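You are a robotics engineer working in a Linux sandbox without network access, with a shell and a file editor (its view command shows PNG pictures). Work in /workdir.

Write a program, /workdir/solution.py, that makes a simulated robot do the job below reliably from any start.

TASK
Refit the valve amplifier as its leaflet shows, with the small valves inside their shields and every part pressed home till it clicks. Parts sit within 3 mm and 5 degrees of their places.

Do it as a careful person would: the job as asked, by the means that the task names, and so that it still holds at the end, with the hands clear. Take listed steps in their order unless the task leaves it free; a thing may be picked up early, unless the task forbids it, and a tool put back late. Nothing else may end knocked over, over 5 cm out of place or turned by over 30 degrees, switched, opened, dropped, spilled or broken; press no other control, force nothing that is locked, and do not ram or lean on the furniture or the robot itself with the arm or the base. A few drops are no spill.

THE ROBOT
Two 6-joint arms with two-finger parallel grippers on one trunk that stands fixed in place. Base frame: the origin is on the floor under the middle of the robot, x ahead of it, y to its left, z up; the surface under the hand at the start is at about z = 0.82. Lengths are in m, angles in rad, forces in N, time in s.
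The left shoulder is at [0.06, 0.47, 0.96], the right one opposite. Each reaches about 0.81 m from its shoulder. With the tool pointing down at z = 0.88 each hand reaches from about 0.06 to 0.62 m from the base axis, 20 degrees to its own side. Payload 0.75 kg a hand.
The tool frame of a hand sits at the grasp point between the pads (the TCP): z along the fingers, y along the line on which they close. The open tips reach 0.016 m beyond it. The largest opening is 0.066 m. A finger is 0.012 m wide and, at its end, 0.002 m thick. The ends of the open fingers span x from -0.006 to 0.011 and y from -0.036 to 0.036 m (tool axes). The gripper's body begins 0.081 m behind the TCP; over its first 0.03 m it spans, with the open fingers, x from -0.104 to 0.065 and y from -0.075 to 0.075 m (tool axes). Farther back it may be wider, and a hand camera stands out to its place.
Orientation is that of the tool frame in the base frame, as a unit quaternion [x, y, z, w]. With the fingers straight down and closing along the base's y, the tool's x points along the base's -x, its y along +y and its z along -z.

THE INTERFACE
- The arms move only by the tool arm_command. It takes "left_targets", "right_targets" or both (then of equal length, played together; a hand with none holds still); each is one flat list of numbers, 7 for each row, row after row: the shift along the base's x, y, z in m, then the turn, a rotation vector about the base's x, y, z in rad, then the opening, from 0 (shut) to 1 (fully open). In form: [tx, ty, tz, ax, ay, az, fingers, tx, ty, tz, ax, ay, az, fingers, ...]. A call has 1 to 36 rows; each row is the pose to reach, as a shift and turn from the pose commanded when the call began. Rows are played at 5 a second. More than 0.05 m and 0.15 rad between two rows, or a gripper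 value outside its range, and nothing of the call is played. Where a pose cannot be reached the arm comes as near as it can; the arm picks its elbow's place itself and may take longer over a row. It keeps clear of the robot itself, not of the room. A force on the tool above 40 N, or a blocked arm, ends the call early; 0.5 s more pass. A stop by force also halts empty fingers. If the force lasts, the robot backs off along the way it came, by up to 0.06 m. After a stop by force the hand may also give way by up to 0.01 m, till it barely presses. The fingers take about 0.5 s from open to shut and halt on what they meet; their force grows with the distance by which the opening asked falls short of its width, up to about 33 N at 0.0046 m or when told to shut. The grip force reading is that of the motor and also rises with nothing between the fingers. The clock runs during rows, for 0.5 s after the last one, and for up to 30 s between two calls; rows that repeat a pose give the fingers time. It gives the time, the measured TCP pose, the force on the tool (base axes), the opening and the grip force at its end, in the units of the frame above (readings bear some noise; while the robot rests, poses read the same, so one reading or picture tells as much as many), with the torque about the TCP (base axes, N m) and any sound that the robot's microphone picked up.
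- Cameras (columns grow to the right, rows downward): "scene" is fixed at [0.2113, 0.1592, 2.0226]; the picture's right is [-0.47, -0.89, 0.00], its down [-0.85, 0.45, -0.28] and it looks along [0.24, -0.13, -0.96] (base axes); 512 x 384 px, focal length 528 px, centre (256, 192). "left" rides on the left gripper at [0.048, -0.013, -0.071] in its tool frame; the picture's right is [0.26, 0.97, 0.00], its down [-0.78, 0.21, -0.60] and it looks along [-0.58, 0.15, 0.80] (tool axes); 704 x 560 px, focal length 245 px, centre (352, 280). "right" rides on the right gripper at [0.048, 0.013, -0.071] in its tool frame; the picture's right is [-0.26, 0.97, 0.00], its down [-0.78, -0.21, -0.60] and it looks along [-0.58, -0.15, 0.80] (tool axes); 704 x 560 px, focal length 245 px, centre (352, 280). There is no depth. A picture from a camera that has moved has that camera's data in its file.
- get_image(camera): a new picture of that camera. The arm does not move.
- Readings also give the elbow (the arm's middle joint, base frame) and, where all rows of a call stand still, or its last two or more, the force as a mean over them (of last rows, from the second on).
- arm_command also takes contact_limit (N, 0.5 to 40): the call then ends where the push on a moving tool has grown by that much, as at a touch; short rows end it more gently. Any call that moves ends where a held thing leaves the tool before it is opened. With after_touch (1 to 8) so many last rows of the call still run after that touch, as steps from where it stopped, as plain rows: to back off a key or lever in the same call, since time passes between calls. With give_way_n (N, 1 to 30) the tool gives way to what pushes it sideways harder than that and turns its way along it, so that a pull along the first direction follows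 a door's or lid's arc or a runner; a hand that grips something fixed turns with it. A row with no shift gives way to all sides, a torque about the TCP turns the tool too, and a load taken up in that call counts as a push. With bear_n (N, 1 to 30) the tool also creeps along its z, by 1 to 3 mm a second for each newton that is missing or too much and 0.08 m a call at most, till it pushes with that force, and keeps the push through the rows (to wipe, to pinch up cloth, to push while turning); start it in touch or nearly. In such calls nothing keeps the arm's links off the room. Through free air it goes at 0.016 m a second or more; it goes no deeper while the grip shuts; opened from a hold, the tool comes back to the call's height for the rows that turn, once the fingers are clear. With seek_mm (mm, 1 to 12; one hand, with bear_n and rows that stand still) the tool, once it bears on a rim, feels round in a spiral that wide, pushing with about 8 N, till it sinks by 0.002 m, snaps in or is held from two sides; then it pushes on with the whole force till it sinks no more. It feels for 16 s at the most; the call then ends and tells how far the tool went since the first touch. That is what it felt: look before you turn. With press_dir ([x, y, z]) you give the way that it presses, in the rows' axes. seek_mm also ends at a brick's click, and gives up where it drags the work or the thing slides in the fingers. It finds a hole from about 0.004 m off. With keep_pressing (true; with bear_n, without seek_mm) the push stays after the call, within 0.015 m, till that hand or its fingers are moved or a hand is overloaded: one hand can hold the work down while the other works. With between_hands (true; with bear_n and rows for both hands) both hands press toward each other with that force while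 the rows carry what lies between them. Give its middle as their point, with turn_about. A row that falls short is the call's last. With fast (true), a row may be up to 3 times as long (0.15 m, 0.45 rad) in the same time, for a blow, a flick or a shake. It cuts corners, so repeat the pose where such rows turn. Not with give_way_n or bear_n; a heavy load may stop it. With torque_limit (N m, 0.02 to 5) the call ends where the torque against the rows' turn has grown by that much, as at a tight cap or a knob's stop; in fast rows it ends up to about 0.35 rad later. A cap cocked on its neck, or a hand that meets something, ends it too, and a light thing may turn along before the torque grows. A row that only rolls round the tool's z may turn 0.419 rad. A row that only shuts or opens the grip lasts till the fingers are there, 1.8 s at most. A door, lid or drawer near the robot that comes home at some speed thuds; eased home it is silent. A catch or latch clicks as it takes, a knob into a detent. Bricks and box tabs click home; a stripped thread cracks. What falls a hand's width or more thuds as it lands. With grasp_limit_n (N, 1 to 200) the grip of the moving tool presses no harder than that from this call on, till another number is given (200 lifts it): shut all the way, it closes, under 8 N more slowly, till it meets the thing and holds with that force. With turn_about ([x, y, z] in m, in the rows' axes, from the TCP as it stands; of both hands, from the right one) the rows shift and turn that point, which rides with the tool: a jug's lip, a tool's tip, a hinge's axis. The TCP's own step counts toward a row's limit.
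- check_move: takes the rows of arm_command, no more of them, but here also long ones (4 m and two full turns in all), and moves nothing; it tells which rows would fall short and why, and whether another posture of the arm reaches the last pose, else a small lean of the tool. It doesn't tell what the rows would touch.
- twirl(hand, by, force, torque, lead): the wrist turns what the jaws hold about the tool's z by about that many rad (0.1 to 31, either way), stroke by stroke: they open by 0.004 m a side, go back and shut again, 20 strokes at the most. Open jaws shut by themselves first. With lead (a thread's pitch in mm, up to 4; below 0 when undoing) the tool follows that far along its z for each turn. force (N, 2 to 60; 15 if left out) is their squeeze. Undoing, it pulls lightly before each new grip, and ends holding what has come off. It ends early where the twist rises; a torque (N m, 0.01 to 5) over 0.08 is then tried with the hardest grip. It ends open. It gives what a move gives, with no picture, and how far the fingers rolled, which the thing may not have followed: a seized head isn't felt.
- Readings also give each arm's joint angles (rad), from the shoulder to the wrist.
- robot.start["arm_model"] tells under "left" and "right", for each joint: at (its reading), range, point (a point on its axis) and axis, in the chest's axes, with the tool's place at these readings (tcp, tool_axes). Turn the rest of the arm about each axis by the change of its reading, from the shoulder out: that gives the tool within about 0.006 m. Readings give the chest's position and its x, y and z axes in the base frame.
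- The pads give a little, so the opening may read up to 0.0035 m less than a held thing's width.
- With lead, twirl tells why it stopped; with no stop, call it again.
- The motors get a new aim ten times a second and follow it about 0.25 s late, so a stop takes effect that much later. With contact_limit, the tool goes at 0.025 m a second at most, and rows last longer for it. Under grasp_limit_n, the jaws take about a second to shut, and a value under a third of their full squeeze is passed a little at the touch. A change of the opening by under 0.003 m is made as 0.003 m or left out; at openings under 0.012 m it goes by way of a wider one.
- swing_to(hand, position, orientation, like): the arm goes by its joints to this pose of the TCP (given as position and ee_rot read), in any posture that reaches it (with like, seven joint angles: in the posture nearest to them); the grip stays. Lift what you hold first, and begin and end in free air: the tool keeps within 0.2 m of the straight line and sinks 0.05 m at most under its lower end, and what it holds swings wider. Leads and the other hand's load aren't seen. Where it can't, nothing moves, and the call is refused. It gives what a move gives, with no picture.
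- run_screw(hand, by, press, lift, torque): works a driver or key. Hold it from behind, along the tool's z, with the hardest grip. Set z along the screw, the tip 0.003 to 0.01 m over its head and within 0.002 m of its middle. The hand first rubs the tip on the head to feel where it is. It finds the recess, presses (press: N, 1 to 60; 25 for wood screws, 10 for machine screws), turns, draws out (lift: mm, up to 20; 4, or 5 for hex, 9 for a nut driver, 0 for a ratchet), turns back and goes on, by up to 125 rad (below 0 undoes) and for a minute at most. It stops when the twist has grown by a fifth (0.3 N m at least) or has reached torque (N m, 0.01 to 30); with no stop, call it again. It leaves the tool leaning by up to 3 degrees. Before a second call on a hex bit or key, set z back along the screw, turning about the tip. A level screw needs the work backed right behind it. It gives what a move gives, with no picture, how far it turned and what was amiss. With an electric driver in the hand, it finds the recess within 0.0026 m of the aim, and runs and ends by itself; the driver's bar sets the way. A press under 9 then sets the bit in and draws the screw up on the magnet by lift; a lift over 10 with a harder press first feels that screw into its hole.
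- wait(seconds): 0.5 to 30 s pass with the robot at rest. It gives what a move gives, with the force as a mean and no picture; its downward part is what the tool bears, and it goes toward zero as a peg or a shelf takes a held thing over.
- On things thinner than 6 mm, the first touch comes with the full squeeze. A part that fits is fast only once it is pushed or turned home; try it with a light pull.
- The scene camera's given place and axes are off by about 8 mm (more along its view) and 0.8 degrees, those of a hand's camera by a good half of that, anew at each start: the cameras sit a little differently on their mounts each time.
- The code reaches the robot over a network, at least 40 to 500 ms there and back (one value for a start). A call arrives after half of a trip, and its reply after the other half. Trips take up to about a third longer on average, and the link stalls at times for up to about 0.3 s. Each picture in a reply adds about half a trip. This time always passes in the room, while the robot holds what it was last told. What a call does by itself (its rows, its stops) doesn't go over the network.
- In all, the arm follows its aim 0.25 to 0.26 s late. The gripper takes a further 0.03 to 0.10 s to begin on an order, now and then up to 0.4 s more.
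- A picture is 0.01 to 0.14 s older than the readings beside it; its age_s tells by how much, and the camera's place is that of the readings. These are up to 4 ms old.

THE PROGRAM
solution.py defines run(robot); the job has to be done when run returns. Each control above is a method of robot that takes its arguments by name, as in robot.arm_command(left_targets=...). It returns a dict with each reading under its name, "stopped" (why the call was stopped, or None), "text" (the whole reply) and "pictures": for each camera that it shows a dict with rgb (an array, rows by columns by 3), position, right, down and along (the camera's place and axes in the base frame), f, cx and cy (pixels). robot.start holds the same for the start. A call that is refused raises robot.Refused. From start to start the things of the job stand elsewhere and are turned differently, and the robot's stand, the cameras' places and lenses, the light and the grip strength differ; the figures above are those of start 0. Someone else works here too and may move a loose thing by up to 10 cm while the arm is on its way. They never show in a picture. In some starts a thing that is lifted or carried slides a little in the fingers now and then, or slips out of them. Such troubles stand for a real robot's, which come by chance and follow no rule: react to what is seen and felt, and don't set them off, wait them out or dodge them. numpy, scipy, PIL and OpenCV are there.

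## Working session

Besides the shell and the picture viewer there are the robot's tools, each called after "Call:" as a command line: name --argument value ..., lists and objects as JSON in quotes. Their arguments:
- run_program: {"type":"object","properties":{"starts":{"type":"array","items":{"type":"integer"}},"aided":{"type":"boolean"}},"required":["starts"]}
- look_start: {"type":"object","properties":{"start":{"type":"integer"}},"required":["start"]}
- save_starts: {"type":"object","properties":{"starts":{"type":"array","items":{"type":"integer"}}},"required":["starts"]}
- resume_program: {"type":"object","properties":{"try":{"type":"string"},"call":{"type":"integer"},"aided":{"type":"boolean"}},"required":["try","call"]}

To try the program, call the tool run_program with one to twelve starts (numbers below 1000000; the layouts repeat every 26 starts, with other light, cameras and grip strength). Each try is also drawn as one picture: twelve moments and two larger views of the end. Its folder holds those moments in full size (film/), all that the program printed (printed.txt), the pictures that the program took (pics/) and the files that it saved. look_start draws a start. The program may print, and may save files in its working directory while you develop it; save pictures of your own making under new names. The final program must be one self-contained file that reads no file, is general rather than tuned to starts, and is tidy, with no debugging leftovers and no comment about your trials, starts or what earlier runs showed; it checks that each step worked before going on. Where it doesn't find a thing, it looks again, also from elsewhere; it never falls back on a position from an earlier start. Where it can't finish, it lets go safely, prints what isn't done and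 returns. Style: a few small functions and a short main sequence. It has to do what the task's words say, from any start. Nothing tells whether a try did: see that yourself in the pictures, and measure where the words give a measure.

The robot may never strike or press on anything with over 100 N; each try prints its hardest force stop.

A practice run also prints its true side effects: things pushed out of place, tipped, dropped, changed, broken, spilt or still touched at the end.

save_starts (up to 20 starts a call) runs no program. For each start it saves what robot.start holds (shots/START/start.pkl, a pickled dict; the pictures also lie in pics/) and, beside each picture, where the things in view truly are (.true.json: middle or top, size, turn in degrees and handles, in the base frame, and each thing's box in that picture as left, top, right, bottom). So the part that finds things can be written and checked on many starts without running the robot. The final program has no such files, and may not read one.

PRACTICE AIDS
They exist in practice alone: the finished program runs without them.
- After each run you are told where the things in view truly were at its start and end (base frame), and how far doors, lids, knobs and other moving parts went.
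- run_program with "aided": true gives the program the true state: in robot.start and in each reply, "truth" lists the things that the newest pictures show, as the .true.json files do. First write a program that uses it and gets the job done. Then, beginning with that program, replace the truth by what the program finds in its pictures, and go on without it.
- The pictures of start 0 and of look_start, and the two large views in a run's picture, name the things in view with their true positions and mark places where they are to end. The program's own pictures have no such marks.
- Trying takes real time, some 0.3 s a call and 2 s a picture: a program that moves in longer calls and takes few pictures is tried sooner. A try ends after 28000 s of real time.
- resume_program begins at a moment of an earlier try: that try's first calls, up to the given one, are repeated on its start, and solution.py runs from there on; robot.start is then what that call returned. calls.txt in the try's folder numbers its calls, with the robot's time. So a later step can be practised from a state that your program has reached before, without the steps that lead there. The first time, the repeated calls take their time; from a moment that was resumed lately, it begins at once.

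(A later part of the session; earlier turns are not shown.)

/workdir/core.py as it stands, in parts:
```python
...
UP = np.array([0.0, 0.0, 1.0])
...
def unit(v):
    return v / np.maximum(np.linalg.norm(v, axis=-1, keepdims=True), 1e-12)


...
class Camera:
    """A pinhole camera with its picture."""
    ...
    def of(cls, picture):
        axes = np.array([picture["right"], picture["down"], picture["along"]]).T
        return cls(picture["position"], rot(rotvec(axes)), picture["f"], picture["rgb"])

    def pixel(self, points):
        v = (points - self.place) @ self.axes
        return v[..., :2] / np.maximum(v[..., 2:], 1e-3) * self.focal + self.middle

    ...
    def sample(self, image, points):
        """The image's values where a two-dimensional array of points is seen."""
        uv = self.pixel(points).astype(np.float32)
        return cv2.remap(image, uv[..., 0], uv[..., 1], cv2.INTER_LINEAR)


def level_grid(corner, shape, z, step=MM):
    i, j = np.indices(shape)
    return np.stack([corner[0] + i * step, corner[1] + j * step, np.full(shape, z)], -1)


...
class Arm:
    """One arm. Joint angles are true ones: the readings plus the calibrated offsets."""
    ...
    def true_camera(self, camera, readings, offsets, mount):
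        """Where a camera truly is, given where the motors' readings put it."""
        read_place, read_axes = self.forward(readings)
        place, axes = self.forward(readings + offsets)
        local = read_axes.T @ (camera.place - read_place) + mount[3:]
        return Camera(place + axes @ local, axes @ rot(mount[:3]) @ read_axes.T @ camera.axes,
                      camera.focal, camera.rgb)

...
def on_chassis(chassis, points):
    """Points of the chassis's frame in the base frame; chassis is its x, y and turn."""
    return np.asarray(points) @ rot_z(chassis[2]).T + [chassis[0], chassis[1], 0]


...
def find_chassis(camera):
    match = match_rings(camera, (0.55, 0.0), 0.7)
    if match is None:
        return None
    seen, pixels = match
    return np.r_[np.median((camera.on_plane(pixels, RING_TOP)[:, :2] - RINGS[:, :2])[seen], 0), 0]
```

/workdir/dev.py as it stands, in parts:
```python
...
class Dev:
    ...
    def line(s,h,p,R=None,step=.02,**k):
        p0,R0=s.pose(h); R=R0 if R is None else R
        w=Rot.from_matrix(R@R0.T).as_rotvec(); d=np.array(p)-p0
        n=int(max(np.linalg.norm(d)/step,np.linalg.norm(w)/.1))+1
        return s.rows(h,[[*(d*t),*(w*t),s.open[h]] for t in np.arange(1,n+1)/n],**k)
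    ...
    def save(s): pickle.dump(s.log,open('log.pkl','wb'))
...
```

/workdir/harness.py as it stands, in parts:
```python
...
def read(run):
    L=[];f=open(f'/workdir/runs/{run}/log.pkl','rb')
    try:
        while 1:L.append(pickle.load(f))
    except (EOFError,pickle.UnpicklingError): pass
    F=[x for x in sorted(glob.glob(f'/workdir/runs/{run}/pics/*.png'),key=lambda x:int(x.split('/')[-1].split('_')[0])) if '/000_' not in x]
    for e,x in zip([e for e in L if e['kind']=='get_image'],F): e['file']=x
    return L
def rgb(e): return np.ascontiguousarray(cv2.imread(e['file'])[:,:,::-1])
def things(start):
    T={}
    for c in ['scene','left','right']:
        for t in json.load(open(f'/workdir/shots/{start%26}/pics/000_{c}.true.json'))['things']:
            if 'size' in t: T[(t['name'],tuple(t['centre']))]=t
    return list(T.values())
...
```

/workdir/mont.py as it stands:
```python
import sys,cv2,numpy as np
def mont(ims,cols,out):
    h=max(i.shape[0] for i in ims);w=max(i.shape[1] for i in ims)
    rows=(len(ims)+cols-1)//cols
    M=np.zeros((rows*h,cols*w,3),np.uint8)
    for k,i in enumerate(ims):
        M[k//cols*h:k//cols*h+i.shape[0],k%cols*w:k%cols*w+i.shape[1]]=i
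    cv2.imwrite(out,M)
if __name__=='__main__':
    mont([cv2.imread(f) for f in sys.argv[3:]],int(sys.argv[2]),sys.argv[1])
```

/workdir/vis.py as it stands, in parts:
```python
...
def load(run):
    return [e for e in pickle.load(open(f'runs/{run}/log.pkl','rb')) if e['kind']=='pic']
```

Call:
run_program --starts '[16,6,19,23]'

```text
start 16: the program ran to its end; ended at 173 s after 90 calls; force stops 0; side effects: none; picture: runs/007_start16/film.png
truly, at the start (base frame, m): red-based valve middle [0.601, 0.34, 0.878], turned -100.0 degrees; blue capacitor middle [0.589, 0.269, 0.861], turned -100.0 degrees; black-based valve middle [0.577, 0.198, 0.872], turned -100.0 degrees; black-based valve middle [0.52, 0.208, 0.872], turned -100.0 degrees; small valve middle [0.544, 0.35, 0.858], turned -100.0 degrees; small valve middle [0.532, 0.279, 0.858], turned -100.0 degrees; valve shield middle [0.587, -0.212, 0.87], turned -80.0 degrees; valve shield middle [0.599, -0.282, 0.87], turned -80.0 degrees; red pilot jewel middle [0.611, -0.353, 0.846], turned -80.0 degrees; cream knob middle [0.526, -0.239, 0.847], turned 154.0 degrees; brown knob middle [0.54, -0.319, 0.847], turned 43.0 degrees; brown knob middle [0.559, -0.387, 0.847], turned -112.0 degrees; padded envelope middle [0.35, -0.81, 0.827], turned -88.0 degrees; thank-you card middle [0.58, -0.71, 0.82], turned -90.0 degrees; postal scale power switch middle [0.524, 0.645, 0.851], turned to -10.0 degrees (shut -10.0, open 10.0); postal scale tare button middle [0.525, 0.48, 0.849], slid to -0.0 (shut 0.0, open 0.003)
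truly, at the end (base frame, m): red-based valve middle [0.601, 0.34, 0.878], turned -100.0 degrees; blue capacitor middle [0.589, 0.269, 0.861], turned -100.0 degrees; black-based valve middle [0.577, 0.198, 0.872], turned -100.0 degrees; black-based valve middle [0.52, 0.208, 0.872], turned -100.0 degrees; small valve middle [0.544, 0.35, 0.858], turned -100.0 degrees; small valve middle [0.532, 0.279, 0.858], turned -100.0 degrees; valve shield middle [0.587, -0.212, 0.87], turned -80.0 degrees; valve shield middle [0.599, -0.282, 0.87], turned -80.0 degrees; red pilot jewel middle [0.611, -0.353, 0.846], turned -80.0 degrees; cream knob middle [0.526, -0.239, 0.847], turned 154.0 degrees; brown knob middle [0.54, -0.319, 0.847], turned 43.0 degrees; brown knob middle [0.559, -0.387, 0.847], turned -112.0 degrees; postal scale tare button middle [0.525, 0.48, 0.849], slid to -0.0 (shut 0.0, open 0.003); postal scale power switch middle [0.524, 0.645, 0.851], turned to -10.0 degrees (shut -10.0, open 10.0); padded envelope middle [0.35, -0.81, 0.827], turned -88.0 degrees; knob board middle [0.571, -0.287, 0.829], turned -80.0 degrees
truly, parts that move: postal scale power switch turns from -10 (shut) to 10 (open) degrees: -10 at the start, -10 to -10 on the way, -10 at the end; postal scale tare button slides from 0 (shut) to 3 (open) mm: -0 at the start, -0 to -0 on the way, -0 at the end; barcode scanner power switch turns from -10 (shut) to 10 (open) degrees: -10 at the start, -10 to -10 on the way, -10 at the end
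[ 0.58 -0.01 -0.01] 16 61.641865730285645
153.46093249320984

start 6: the program ran to its end; ended at 118 s after 76 calls; force stops 0; side effects: none; picture: runs/007_start6/film.png
truly, at the start (base frame, m): red-based valve middle [0.594, 0.342, 0.878], turned -90.0 degrees; blue capacitor middle [0.594, 0.27, 0.861], turned -90.0 degrees; black-based valve middle [0.594, 0.198, 0.872], turned -90.0 degrees; black-based valve middle [0.441, 0.173, 0.835], turned -88.0 degrees; small valve middle [0.536, 0.342, 0.858], turned -90.0 degrees; small valve middle [0.492, 0.379, 0.83], turned 157.0 degrees; valve shield middle [0.626, -0.205, 0.852], turned -95.0 degrees; valve shield middle [0.58, -0.267, 0.852], turned -1.0 degrees; red pilot jewel middle [0.55, -0.398, 0.829], turned -94.0 degrees; cream knob middle [0.561, -0.172, 0.835], turned -179.0 degrees; brown knob middle [0.558, -0.318, 0.847], turned 80.0 degrees; brown knob middle [0.578, -0.357, 0.847], turned -90.0 degrees; valve board middle [0.565, 0.27, 0.829], turned -90.0 degrees; amplifier chassis middle [0.58, -0.005, 0.864], turned -90.0 degrees; knob board middle [0.607, -0.285, 0.829], turned -90.0 degrees; postal scale tare button middle [0.525, 0.48, 0.849], slid to -0.0 (shut 0.0, open 0.003)
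truly, at the end (base frame, m): red-based valve middle [0.594, 0.342, 0.878], turned -90.0 degrees; blue capacitor middle [0.594, 0.27, 0.861], turned -90.0 degrees; black-based valve middle [0.594, 0.198, 0.872], turned -90.0 degrees; black-based valve middle [0.441, 0.173, 0.835], turned -88.0 degrees; small valve middle [0.536, 0.342, 0.858], turned -90.0 degrees; small valve middle [0.492, 0.379, 0.83], turned 157.0 degrees; valve shield middle [0.626, -0.205, 0.852], turned -95.0 degrees; valve shield middle [0.58, -0.267, 0.852], turned -1.0 degrees; red pilot jewel middle [0.55, -0.398, 0.829], turned -94.0 degrees; cream knob middle [0.561, -0.172, 0.835], turned -179.0 degrees; brown knob middle [0.558, -0.318, 0.847], turned 80.0 degrees; brown knob middle [0.578, -0.357, 0.847], turned -90.0 degrees; postal scale tare button middle [0.525, 0.48, 0.849], slid to -0.0 (shut 0.0, open 0.003); postal scale power switch middle [0.525, 0.645, 0.851], turned to -10.0 degrees (shut -10.0, open 10.0); padded envelope middle [0.35, -0.81, 0.827], turned -88.0 degrees; thank-you card middle [0.58, -0.71, 0.82], turned -90.0 degrees
truly, parts that move: postal scale tare button slides from 0 (shut) to 3 (open) mm: -0 at the start, -0 to -0 on the way, -0 at the end; postal scale power switch turns from -10 (shut) to 10 (open) degrees: -10 at the start, -10 to -10 on the way, -10 at the end; barcode scanner power switch turns from -10 (shut) to 10 (open) degrees: -10 at the start, -10 to -10 on the way, -10 at the end
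[ 0.58 -0.01 -0.01] 16 56.59158253669739
111.69591426849365

start 19: the program ran to its end; ended at 174 s after 112 calls; force stops 0; side effects: none; picture: runs/007_start19/film.png
truly, at the start (base frame, m): red-based valve middle [0.591, 0.394, 0.878], turned -87.0 degrees; blue capacitor middle [0.594, 0.322, 0.861], turned -87.0 degrees; black-based valve middle [0.598, 0.25, 0.872], turned -87.0 degrees; black-based valve middle [0.448, 0.214, 0.835], turned 94.0 degrees; small valve middle [0.533, 0.391, 0.858], turned -87.0 degrees; small valve middle [0.537, 0.319, 0.858], turned -87.0 degrees; valve shield middle [0.632, -0.169, 0.87], turned -94.0 degrees; valve shield middle [0.627, -0.241, 0.87], turned -94.0 degrees; red pilot jewel middle [0.622, -0.313, 0.846], turned -94.0 degrees; cream knob middle [0.559, -0.159, 0.847], turned 51.0 degrees; brown knob middle [0.558, -0.267, 0.847], turned 113.0 degrees; brown knob middle [0.565, -0.309, 0.847], turned -94.0 degrees; padded envelope middle [0.35, -0.76, 0.827], turned -88.0 degrees; thank-you card middle [0.58, -0.66, 0.82], turned -90.0 degrees; parcel middle [0.31, -1.0, 0.845], turned -100.0 degrees; thank-you card middle [0.665, -0.68, 0.82], turned -85.0 degrees
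truly, at the end (base frame, m): red-based valve middle [0.592, 0.473, 0.838], turned 90.0 degrees; blue capacitor middle [0.594, 0.322, 0.861], turned -87.0 degrees; black-based valve middle [0.598, 0.25, 0.872], turned -87.0 degrees; black-based valve middle [0.448, 0.214, 0.835], turned 94.0 degrees; small valve middle [0.533, 0.391, 0.858], turned -87.0 degrees; small valve middle [0.537, 0.319, 0.858], turned -87.0 degrees; valve shield middle [0.632, -0.169, 0.87], turned -94.0 degrees; valve shield middle [0.627, -0.241, 0.87], turned -94.0 degrees; red pilot jewel middle [0.622, -0.313, 0.846], turned -94.0 degrees; cream knob middle [0.559, -0.159, 0.847], turned 51.0 degrees; brown knob middle [0.558, -0.267, 0.847], turned 113.0 degrees; brown knob middle [0.565, -0.309, 0.847], turned -94.0 degrees; postal scale tare button middle [0.525, 0.53, 0.849], slid to -0.0 (shut 0.0, open 0.003); postal scale power switch middle [0.525, 0.695, 0.851], turned to -10.0 degrees (shut -10.0, open 10.0); padded envelope middle [0.35, -0.76, 0.827], turned -88.0 degrees; valve board middle [0.566, 0.321, 0.829], turned -87.0 degrees
truly, parts that move: postal scale tare button slides from 0 (shut) to 3 (open) mm: -0 at the start, -0 to -0 on the way, -0 at the end; postal scale power switch turns from -10 (shut) to 10 (open) degrees: -10 at the start, -10 to -10 on the way, -10 at the end; barcode scanner power switch turns from -10 (shut) to 10 (open) degrees: -10 at the start, -10 to -10 on the way, -10 at the end; impulse sealer timer dial turns from 0 (shut) to 120 (open) degrees: 0 at the start, 0 to 0 on the way, 0 at the end; impulse sealer arm turns from -48 (shut) to 0 (open) degrees: -48 at the start, -48 to -48 on the way, -48 at the end
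[0.58 0.05 0.  ] 16 57.65063500404358
167.01968812942505

start 23: the program ran to its end; ended at 127 s after 76 calls; force stops 0; side effects: none; picture: runs/007_start23/film.png
truly, at the start (base frame, m): red-based valve middle [0.563, 0.323, 0.878], turned -79.0 degrees; blue capacitor middle [0.577, 0.252, 0.861], turned -79.0 degrees; black-based valve middle [0.591, 0.181, 0.872], turned -79.0 degrees; black-based valve middle [0.534, 0.17, 0.872], turned -79.0 degrees; small valve middle [0.506, 0.311, 0.858], turned -79.0 degrees; small valve middle [0.52, 0.241, 0.858], turned -79.0 degrees; valve shield middle [0.612, -0.34, 0.852], turned 108.0 degrees; valve shield middle [0.441, -0.411, 0.834], turned 173.0 degrees; red pilot jewel middle [0.532, -0.46, 0.829], turned -177.0 degrees; cream knob middle [0.531, -0.262, 0.835], turned 98.0 degrees; brown knob middle [0.484, -0.34, 0.829], turned -14.0 degrees; brown knob middle [0.61, -0.516, 0.829], turned -107.0 degrees; postal scale power switch middle [0.524, 0.595, 0.851], turned to -10.0 degrees (shut -10.0, open 10.0); postal scale tare button middle [0.525, 0.43, 0.849], slid to -0.0 (shut 0.0, open 0.003); amplifier chassis middle [0.58, -0.055, 0.864], turned -90.0 degrees; postal scale middle [0.65, 0.51, 0.843], turned -90.0 degrees
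truly, at the end (base frame, m): red-based valve middle [0.563, 0.323, 0.878], turned -79.0 degrees; blue capacitor middle [0.577, 0.252, 0.861], turned -79.0 degrees; black-based valve middle [0.591, 0.181, 0.872], turned -79.0 degrees; black-based valve middle [0.534, 0.17, 0.872], turned -79.0 degrees; small valve middle [0.506, 0.311, 0.858], turned -79.0 degrees; small valve middle [0.52, 0.241, 0.858], turned -79.0 degrees; valve shield middle [0.612, -0.34, 0.852], turned 108.0 degrees; valve shield middle [0.441, -0.411, 0.834], turned 173.0 degrees; red pilot jewel middle [0.532, -0.46, 0.829], turned -177.0 degrees; cream knob middle [0.531, -0.262, 0.835], turned 98.0 degrees; brown knob middle [0.484, -0.34, 0.829], turned -14.0 degrees; brown knob middle [0.61, -0.516, 0.829], turned -107.0 degrees; postal scale power switch middle [0.524, 0.595, 0.851], turned to -10.0 degrees (shut -10.0, open 10.0); postal scale tare button middle [0.525, 0.43, 0.849], slid to -0.0 (shut 0.0, open 0.003); knob board middle [0.608, -0.36, 0.829], turned -91.0 degrees; postal scale middle [0.65, 0.51, 0.843], turned -90.0 degrees
truly, parts that move: postal scale power switch turns from -10 (shut) to 10 (open) degrees: -10 at the start, -10 to -10 on the way, -10 at the end; postal scale tare button slides from 0 (shut) to 3 (open) mm: -0 at the start, -0 to -0 on the way, -0 at the end; barcode scanner power switch turns from -10 (shut) to 10 (open) degrees: -10 at the start, -10 to -10 on the way, -10 at the end; impulse sealer arm turns from -48 (shut) to 0 (open) degrees: -48 at the start, -48 to -48 on the way, -48 at the end; impulse sealer timer dial turns from 0 (shut) to 120 (open) degrees: 0 at the start, 0 to 0 on the way, 0 at the end
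[ 0.58 -0.06 -0.  ] 16 60.241591453552246
117.37146425247192
```

```bash
cd /workdir; cat >> harness.py <<'E'
class Fake: pass
def views(run):
    """calibrated cameras of a run"""
    import core
    L=read(run);cal=[e for e in L if e['kind']=='cal'][-1];out=[]
    for i,e in enumerate(L):
        if e['kind']!='get_image' or 'file' not in e: continue
        h=e['args']['camera'];P=dict(e['r']['pic'],rgb=rgb(e));cam=core.Camera.of(P);r=Fake();r.start=e['r']['state'];arms={}
        for n in('left','right'):
            a=arms[n]=core.Arm(r,n);a.offsets,a.mount=cal['cal'][n]
        raw=cam
        if h!='scene': a=arms[h];cam=a.true_camera(cam,a.joints-a.offsets,a.offsets,a.mount)
        tag=L[i+1]['tag'] if i+1<len(L) and L[i+1]['kind']=='tag' else None
        out.append(dict(cam=cam,raw=raw,h=h,arms=arms,tag=tag,file=e['file'],n=e['n'],c=cal['c']))
    return out
E
cat > t.py <<'E'
from harness import *
from core import *
from mont import mont
V=[v for v in views('007_start16') if v['tag']]
ims=[]
for v in V:
    im=v['cam'].rgb[:,:,::-1].copy();p,A=v['arms']['left'].pose
    for k,c in enumerate([(0,0,255),(0,255,0),(255,0,0)]):
        a,b=v['cam'].pixel(np.array([p,p+.02*A[:,k]])).round().astype(int);cv2.line(im,a,b,c,1)
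    ims.append(im[:330,60:644])
mont(ims[:12],3,'v/a.png')
E
python t.py
```

```text
(no output)
```

View /workdir/v/a.png

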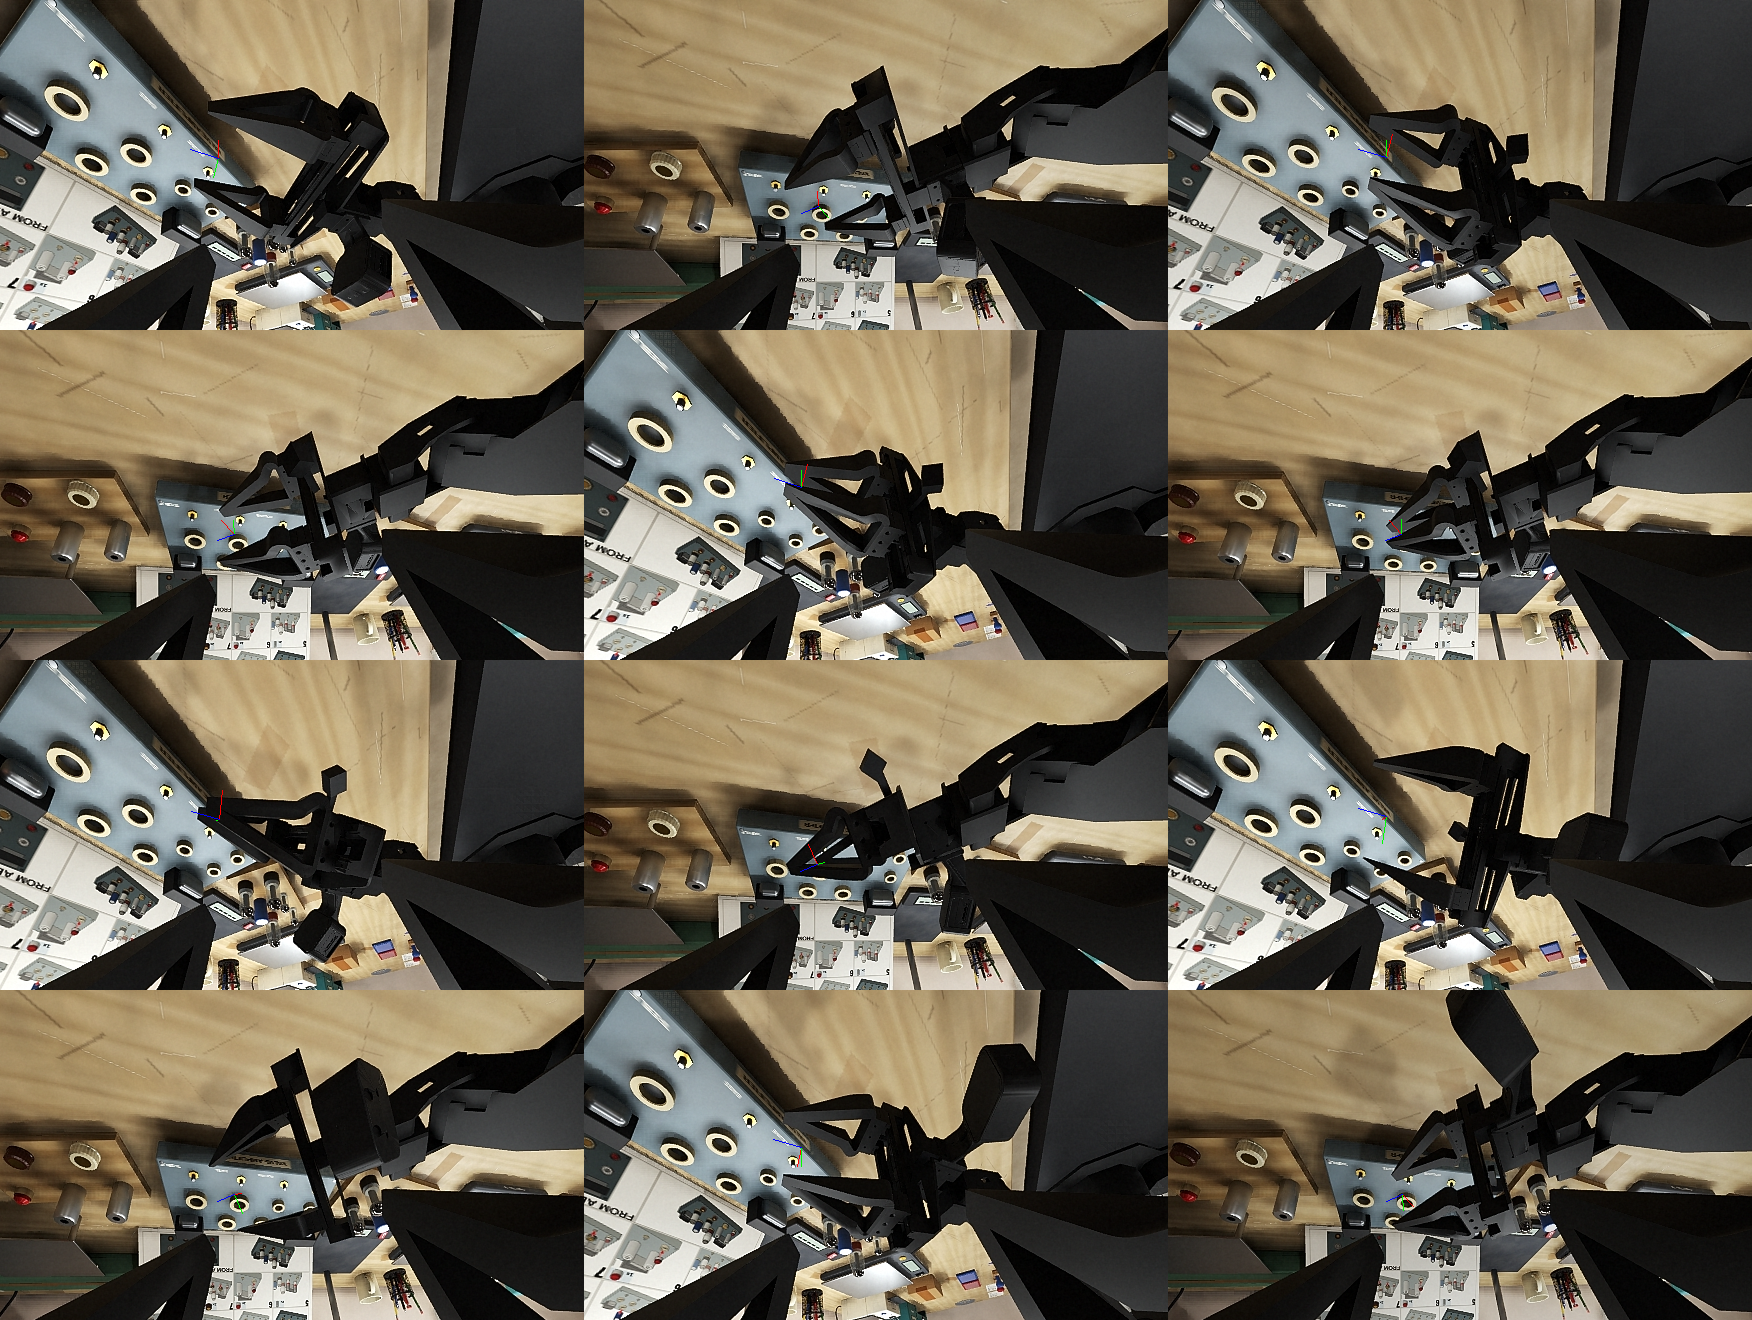

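```bash
cd /workdir; cat > t.py <<'E'
from harness import *
from core import *
from mont import mont
V=[v for v in views('007_start16') if v['tag'] and v['tag'][2]==66]
st=.001
X,Y,Z=np.meshgrid(np.arange(-.12,.08,st),np.arange(-.085,.085,st),np.arange(-.21,.03,st),indexing='ij');P=np.stack([X,Y,Z],-1).astype(np.float32).reshape(-1,3)
bad=np.zeros(len(P),np.uint8)
for v in V:
    p,A=v['arms']['left'].pose;dark=(v['cam'].rgb.max(2)<62).astype(np.uint8);dark=cv2.morphologyEx(dark,cv2.MORPH_CLOSE,np.ones((3,3)));dark=cv2.dilate(dark,np.ones((3,3)))
    c=v['cam'];c=Camera(A.T@(c.place-p),A.T@c.axes,c.focal,c.rgb);I=np.flatnonzero(bad<1)
    uv=c.pixel(P[I]).round().astype(int);ok=(uv>=0).all(1)&(uv[:,0]<704)&(uv[:,1]<560)
    bad[I[ok]]+=1-dark[uv[ok,1],uv[ok,0]]
H=(bad<1).reshape(X.shape);np.save('v/hull.npy',H)
def show(M,o,name):
    im=cv2.applyColorMap(np.where(M>0,60+np.clip(M*4,0,195),0).astype(np.uint8),cv2.COLORMAP_VIRIDIS);im=cv2.resize(im,None,fx=3,fy=3,interpolation=0)
    for k in range(0,M.shape[0]):
        if (k+o[0])%20==0: cv2.line(im,(0,k*3),(999,k*3),(200,200,200),1);cv2.putText(im,str(k+o[0]),(0,k*3),0,.4,(255,255,255))
    for k in range(0,M.shape[1]):
        if (k+o[1])%20==0: cv2.line(im,(k*3,0),(k*3,999),(200,200,200),1);cv2.putText(im,str(k+o[1]),(k*3,12),0,.4,(255,255,255))
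    cv2.putText(im,name,(40,30),0,.6,(255,255,255));return im
mont([show(H.sum(1),(-120,-210),'x rows, z cols'),show(H.sum(0),(-85,-210),'y rows, z'),show(H[:,110:].sum(1),(-120,-210),'y>25: x,z'),show(H[:,:,100:].sum(2),(-120,-85),'z>-110 x rows,y')],2,'v/a.png')
for z in range(18,-82,-6):
    o=[]
    for sl,y0 in((slice(0,70),-85),(slice(105,170),20)):
        I=np.argwhere(H[80:160,sl,z+210])
        if len(I):o.append((I[:,0].min()-40,I[:,0].max()-40,I[:,1].min()+y0,I[:,1].max()+y0))
    print(z,np.array(o).tolist())
print(V[0]['arms']['left'].mount*1e3,V[0]['arms']['right'].mount*1e3)
E
python t.py
```

```text
18 []
12 [[-3, 9, -36, -33], [-2, 6, 33, 36]]
6 [[7, 10, -37, -33], [-5, -2, 34, 36]]
0 [[-3, 12, -42, -32], [5, 14, 34, 41]]
-6 [[-8, 12, -45, -34], [-9, 14, 34, 44]]
-12 [[-12, 13, -48, -34], [-11, 17, 35, 46]]
-18 [[-15, 15, -51, -34], [-14, 20, 32, 49]]
-24 [[-18, 16, -54, -33], [-16, 22, 36, 52]]
-30 [[-21, 16, -56, -34], [-27, 24, 36, 56]]
-36 [[-23, 18, -62, -35], [-25, 25, 37, 59]]
-42 [[-25, 22, -65, -34], [-22, 29, 37, 62]]
-48 [[-28, 26, -66, -34], [-26, 33, 36, 64]]
-54 [[-28, 33, -67, -35], [-27, 31, 37, 64]]
-60 [[-25, 30, -67, -32], [-37, 26, 34, 64]]
-66 [[-22, 23, -66, -35], [-19, 25, 38, 64]]
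-72 [[-31, 26, -65, -16], [-19, 27, 35, 59]]
-78 [[-32, 26, -75, -16], [-21, 23, 20, 75]]
[ 6.53  2.67  0.63 -4.63  3.81  2.23] [-1.65  2.58  0.07 -6.24 -2.49  3.56]
```

View /workdir/v/a.png

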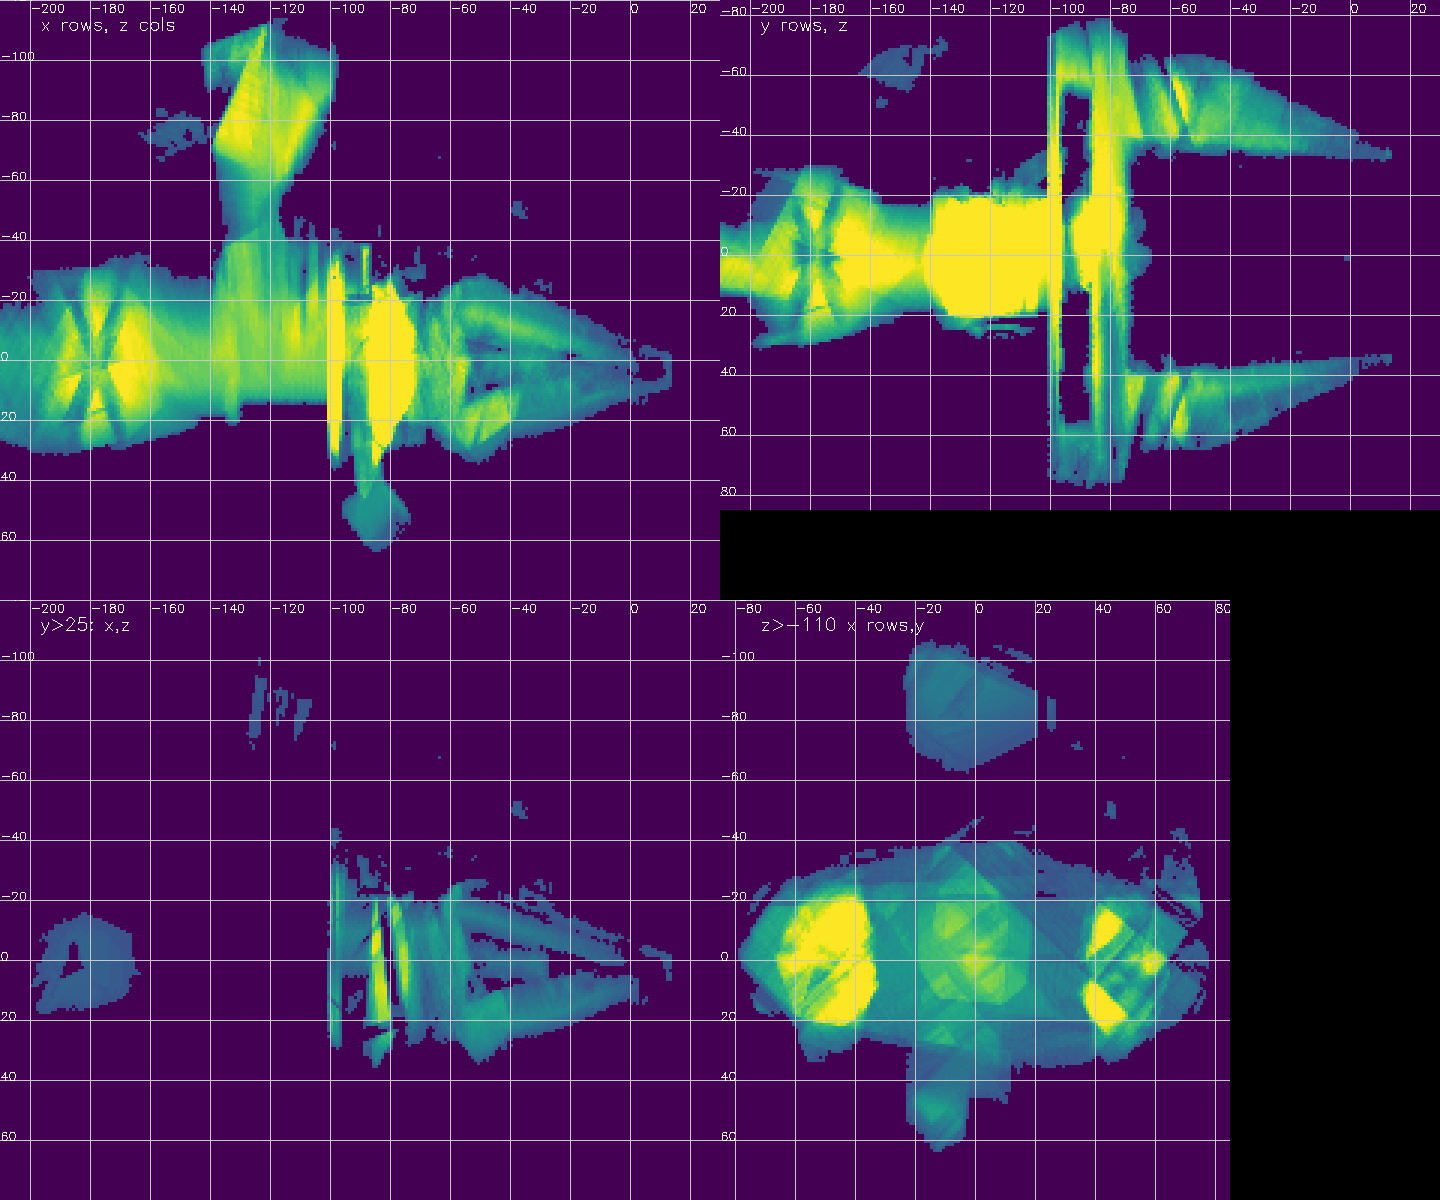

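```bash
cd /workdir; cat >> harness.py <<'E'
def to_mine(p,c,cy):
    import core
    return core.on_chassis(c,np.array(p)-[.58,cy,0])
CY={2:.095,3:-.105,9:-.055,12:-.055,13:-.105,14:-.105,17:-.105,19:.045,22:-.105,23:-.055,25:-.105}
def cy(st): return CY.get(st%26,-.005)
def aim_view(cam,p,half,size=300,up=(0,0,1)):
    """virtual camera looking at p, covering +-half metres"""
    import core
    z=core.unit(p-cam.place);x=core.unit(np.cross(z,up));y=np.cross(z,x);g=np.linspace(-half,half,size)
    return cam.sample(cam.rgb,p+g[None,:,None]*x+g[:,None,None]*y)[:,:,::-1].copy()
E
cat > t.py <<'E'
from harness import *
from core import *
from mont import mont
ims=[]
for st in(6,19,23):
  for v in views(f'007_start{st}'):
    t=v['tag']
    if not t: continue
    if st==19 and t['tilt']==0 and len(ims)%2: 
        pass
    p=to_mine(t['centre'],v['c'],cy(st));im=aim_view(v['cam'],p,max(t['size'])*.6+.005,200)
    cv2.putText(im,f"{len(ims)} {st} {t['name'][:9]} {t['tilt']}",(2,12),0,.4,(0,255,0));ims.append(im)
mont(ims,9,'v/a.png')
E
python t.py
```

```text
(no output)
```

View /workdir/v/a.png

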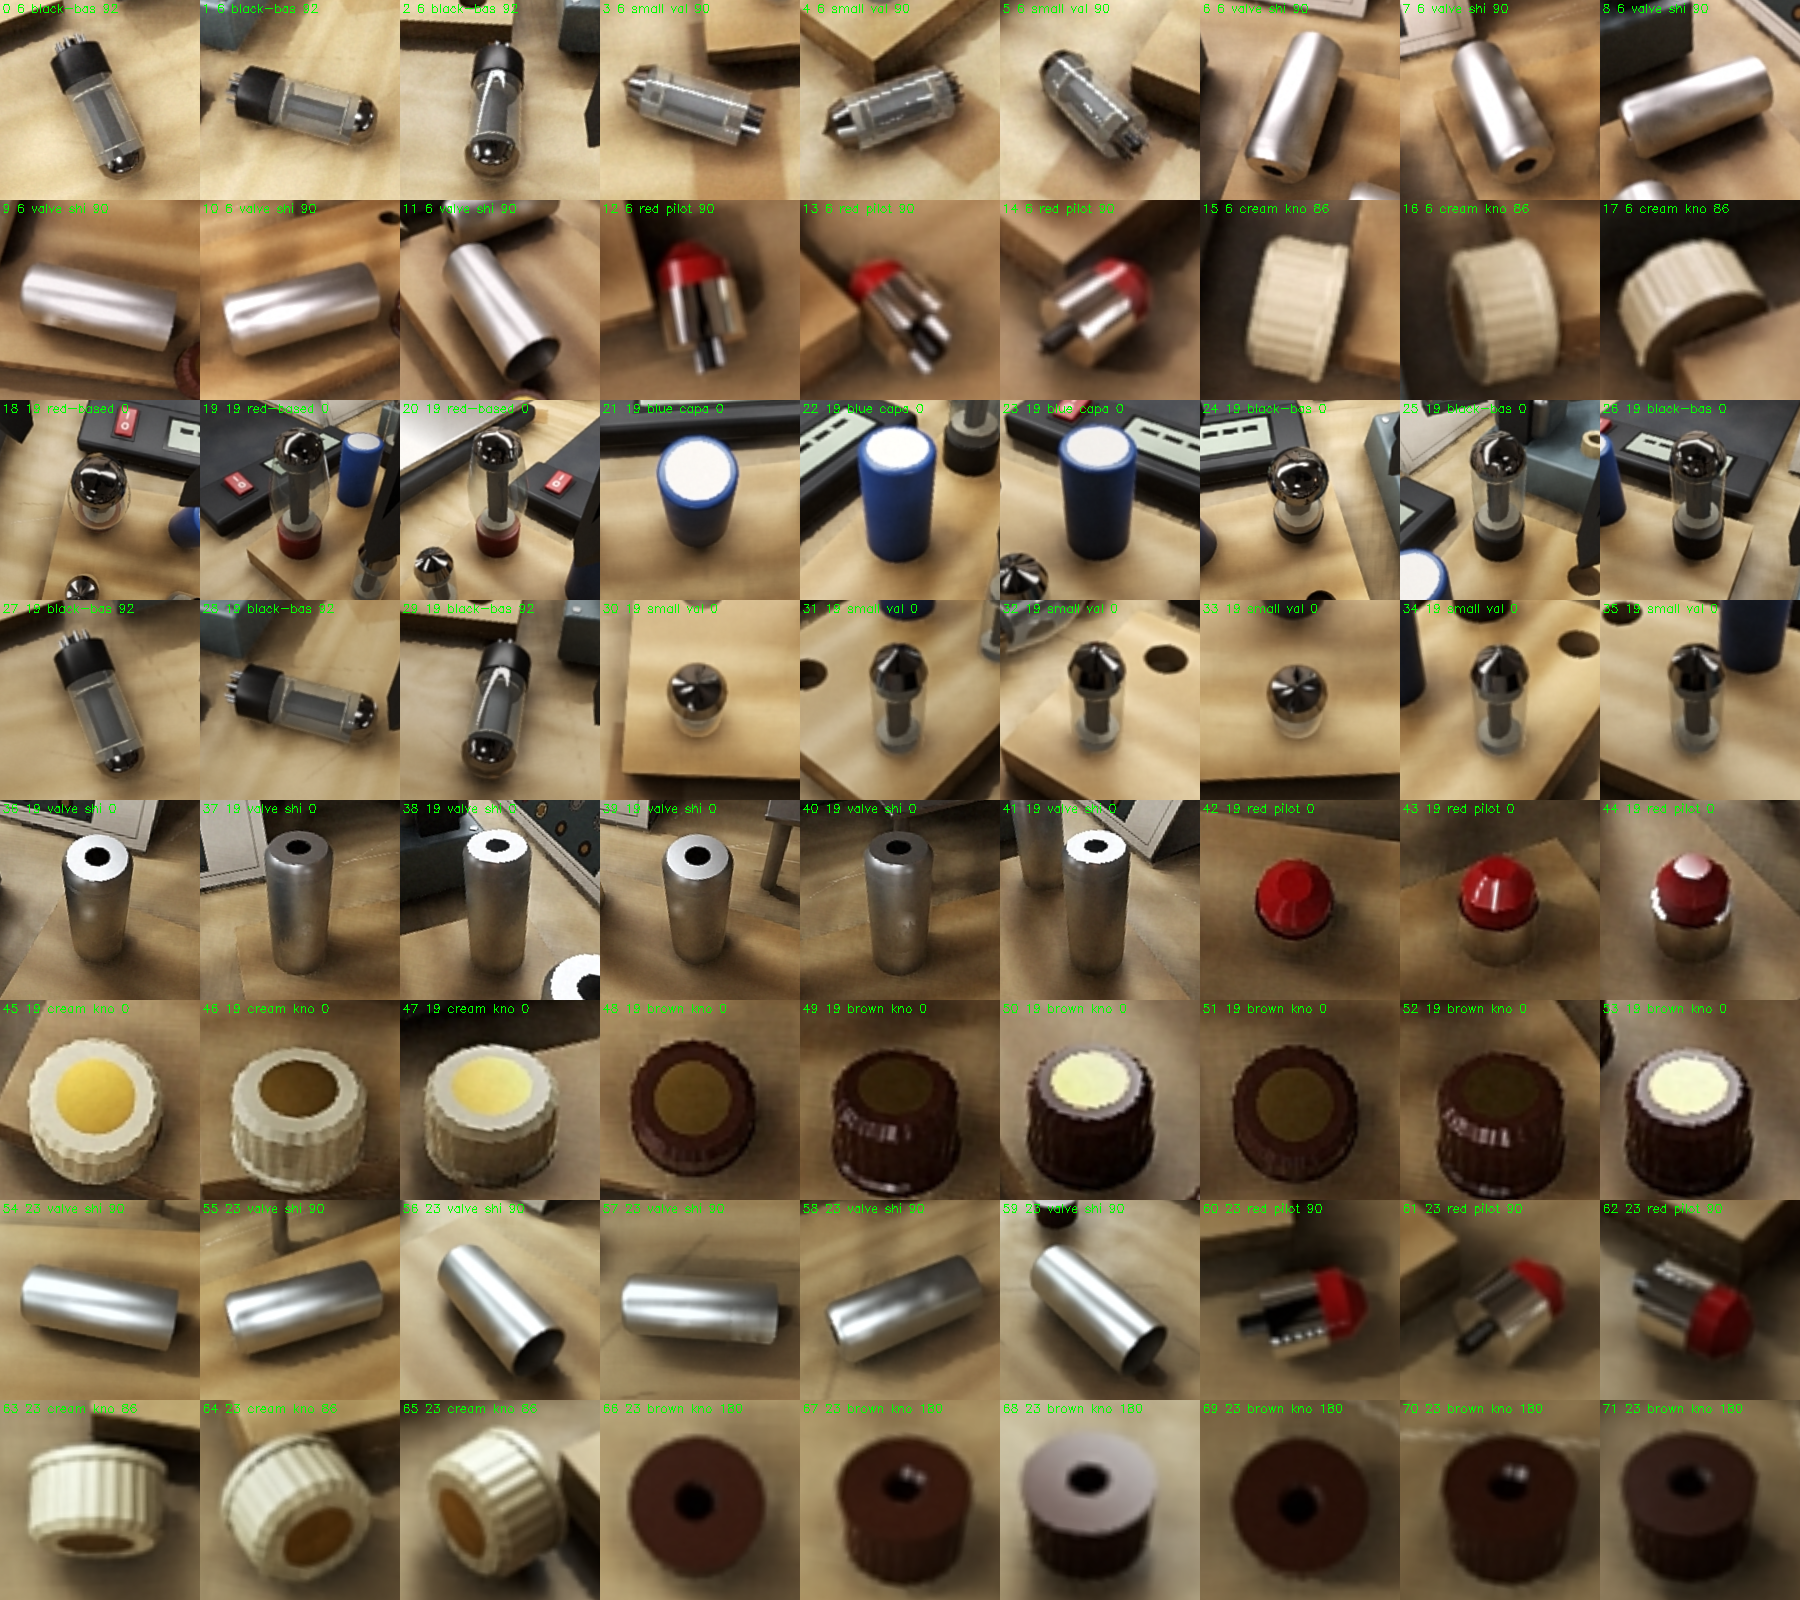

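```bash
cd /workdir; cat > t.py <<'E'
from harness import *
from core import *
from mont import mont
V=[v for st in(6,19,23) for v in [dict(v,st=st) for v in views(f'007_start{st}')] if v['tag']]
ims=[]
for k in(0,27,3,9,57,12,60,15,63,19,22,25,32,37,43):
    v=V[k];t=v['tag'];p=to_mine(t['centre'],v['c'],cy(v['st']));half=int(max(t['size'])*550+4);g=np.linspace(-half,half,360)*1e-3
    if t['tilt']: a,b=np.array([1.,0,0]),np.array([0,1.,0])
    else: a=-UP;b=unit(np.cross(p-v['cam'].place,UP))
    im=v['cam'].sample(v['cam'].rgb,p+g[:,None,None]*a+g[None,:,None]*b)[:,:,::-1].copy()
    im=(255*(im/255)**.75).astype(np.uint8);s=10 if half>25 else 5
    for i in range(-50,51,s):
        for j in range(-50,51,s): cv2.circle(im,(int(180+i*180/half),int(180+j*180/half)),1+(i==0 or j==0),(0,255,0),-1)
    cv2.putText(im,f"{t['name'][:9]} grid{s} y{t['yaw']}",(2,12),0,.5,(255,0,255));ims.append(im)
mont(ims,5,'v/a.png')
E
python t.py
```

```text
(no output)
```

View /workdir/v/a.png

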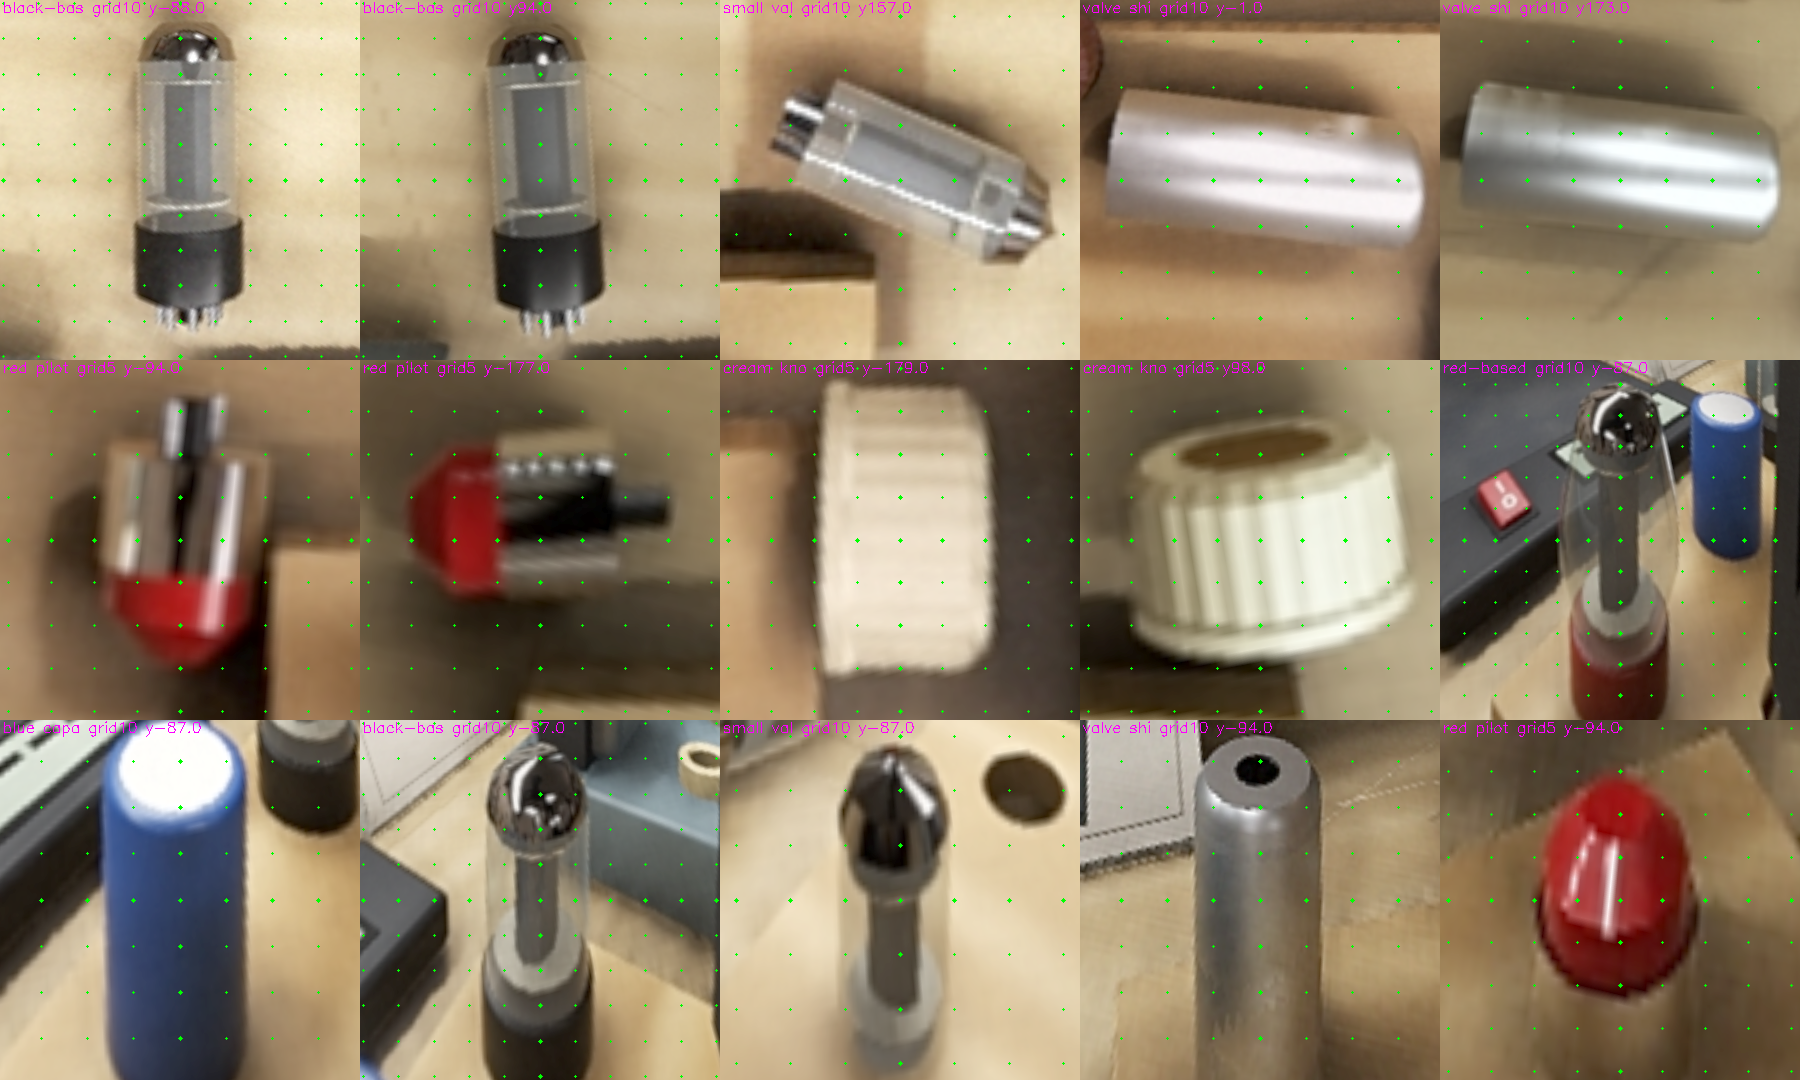

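```bash
cd /workdir; cat > t.py <<'E'
from harness import *
from core import *
from mont import mont
D={}
for s in range(26):
    for t in things(s):
        if any(w in t['name'] for w in('valve','knob','jewel','capac')) and 'board' not in t['name']: continue
        c=np.array(t['centre'])-[.58,cy(s),0];D.setdefault(t['name'],(np.round(c*1e3).tolist(),t['size'],t['yaw'],t['foot_top_z']))
for k,v in D.items():print(k,v)
V=views('007_start19');c=V[0]['c'];ims=[]
def R(v,z):
    G=on_chassis(c,level_grid((-.3,-.62),(620,1240),z)[::-1,::-1]);im=v.sample(v.rgb,G)[:,:,::-1].copy()
    for i in range(-300,320,50):cv2.line(im,(0,319-i),(1240,319-i),(0,255,0),1);cv2.putText(im,str(i),(0,319-i),0,.4,(255,255,255))
    for j in range(-600,620,100):cv2.line(im,(619-j,0),(619-j,620),(0,255,0),1);cv2.putText(im,str(j),(619-j,12),0,.4,(255,0,255))
    return im
import pickle
S=pickle.load(open('shots/12/start.pkl','rb'));cam=Camera.of(S['pictures']['scene']);c=find_chassis(cam)
mont([R(cam,.82)],1,'v/a.png')
E
python t.py
```

```text
amplifier chassis ([0.0, 0.0, 864.0], [0.28, 0.16, 0.088], -90.0, [0.82, 0.908])
knob board ([-20.0, -324.0, 829.0], [0.205, 0.11, 0.018], -99.0, [0.82, 0.838])
padded envelope ([-230.0, -805.0, 827.0], [0.16, 0.22, 0.013], -88.0, [0.82, 0.833])
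thank-you card ([0.0, -705.0, 820.0], [0.105, 0.074, 0.0], -90.0, [0.82, 0.82])
parcel ([-270.0, -1045.0, 845.0], [0.14, 0.1, 0.05], -100.0, [0.82, 0.87])
postal scale ([70.0, 565.0, 843.0], [0.235, 0.31, 0.046], -90.0, [0.82, 0.866])
valve board ([-15.0, 275.0, 829.0], [0.205, 0.11, 0.018], -90.0, [0.82, 0.838])
plastic card ([70.0, -585.0, 820.0], [0.086, 0.054, 0.001], -90.0, [0.82, 0.821])
```

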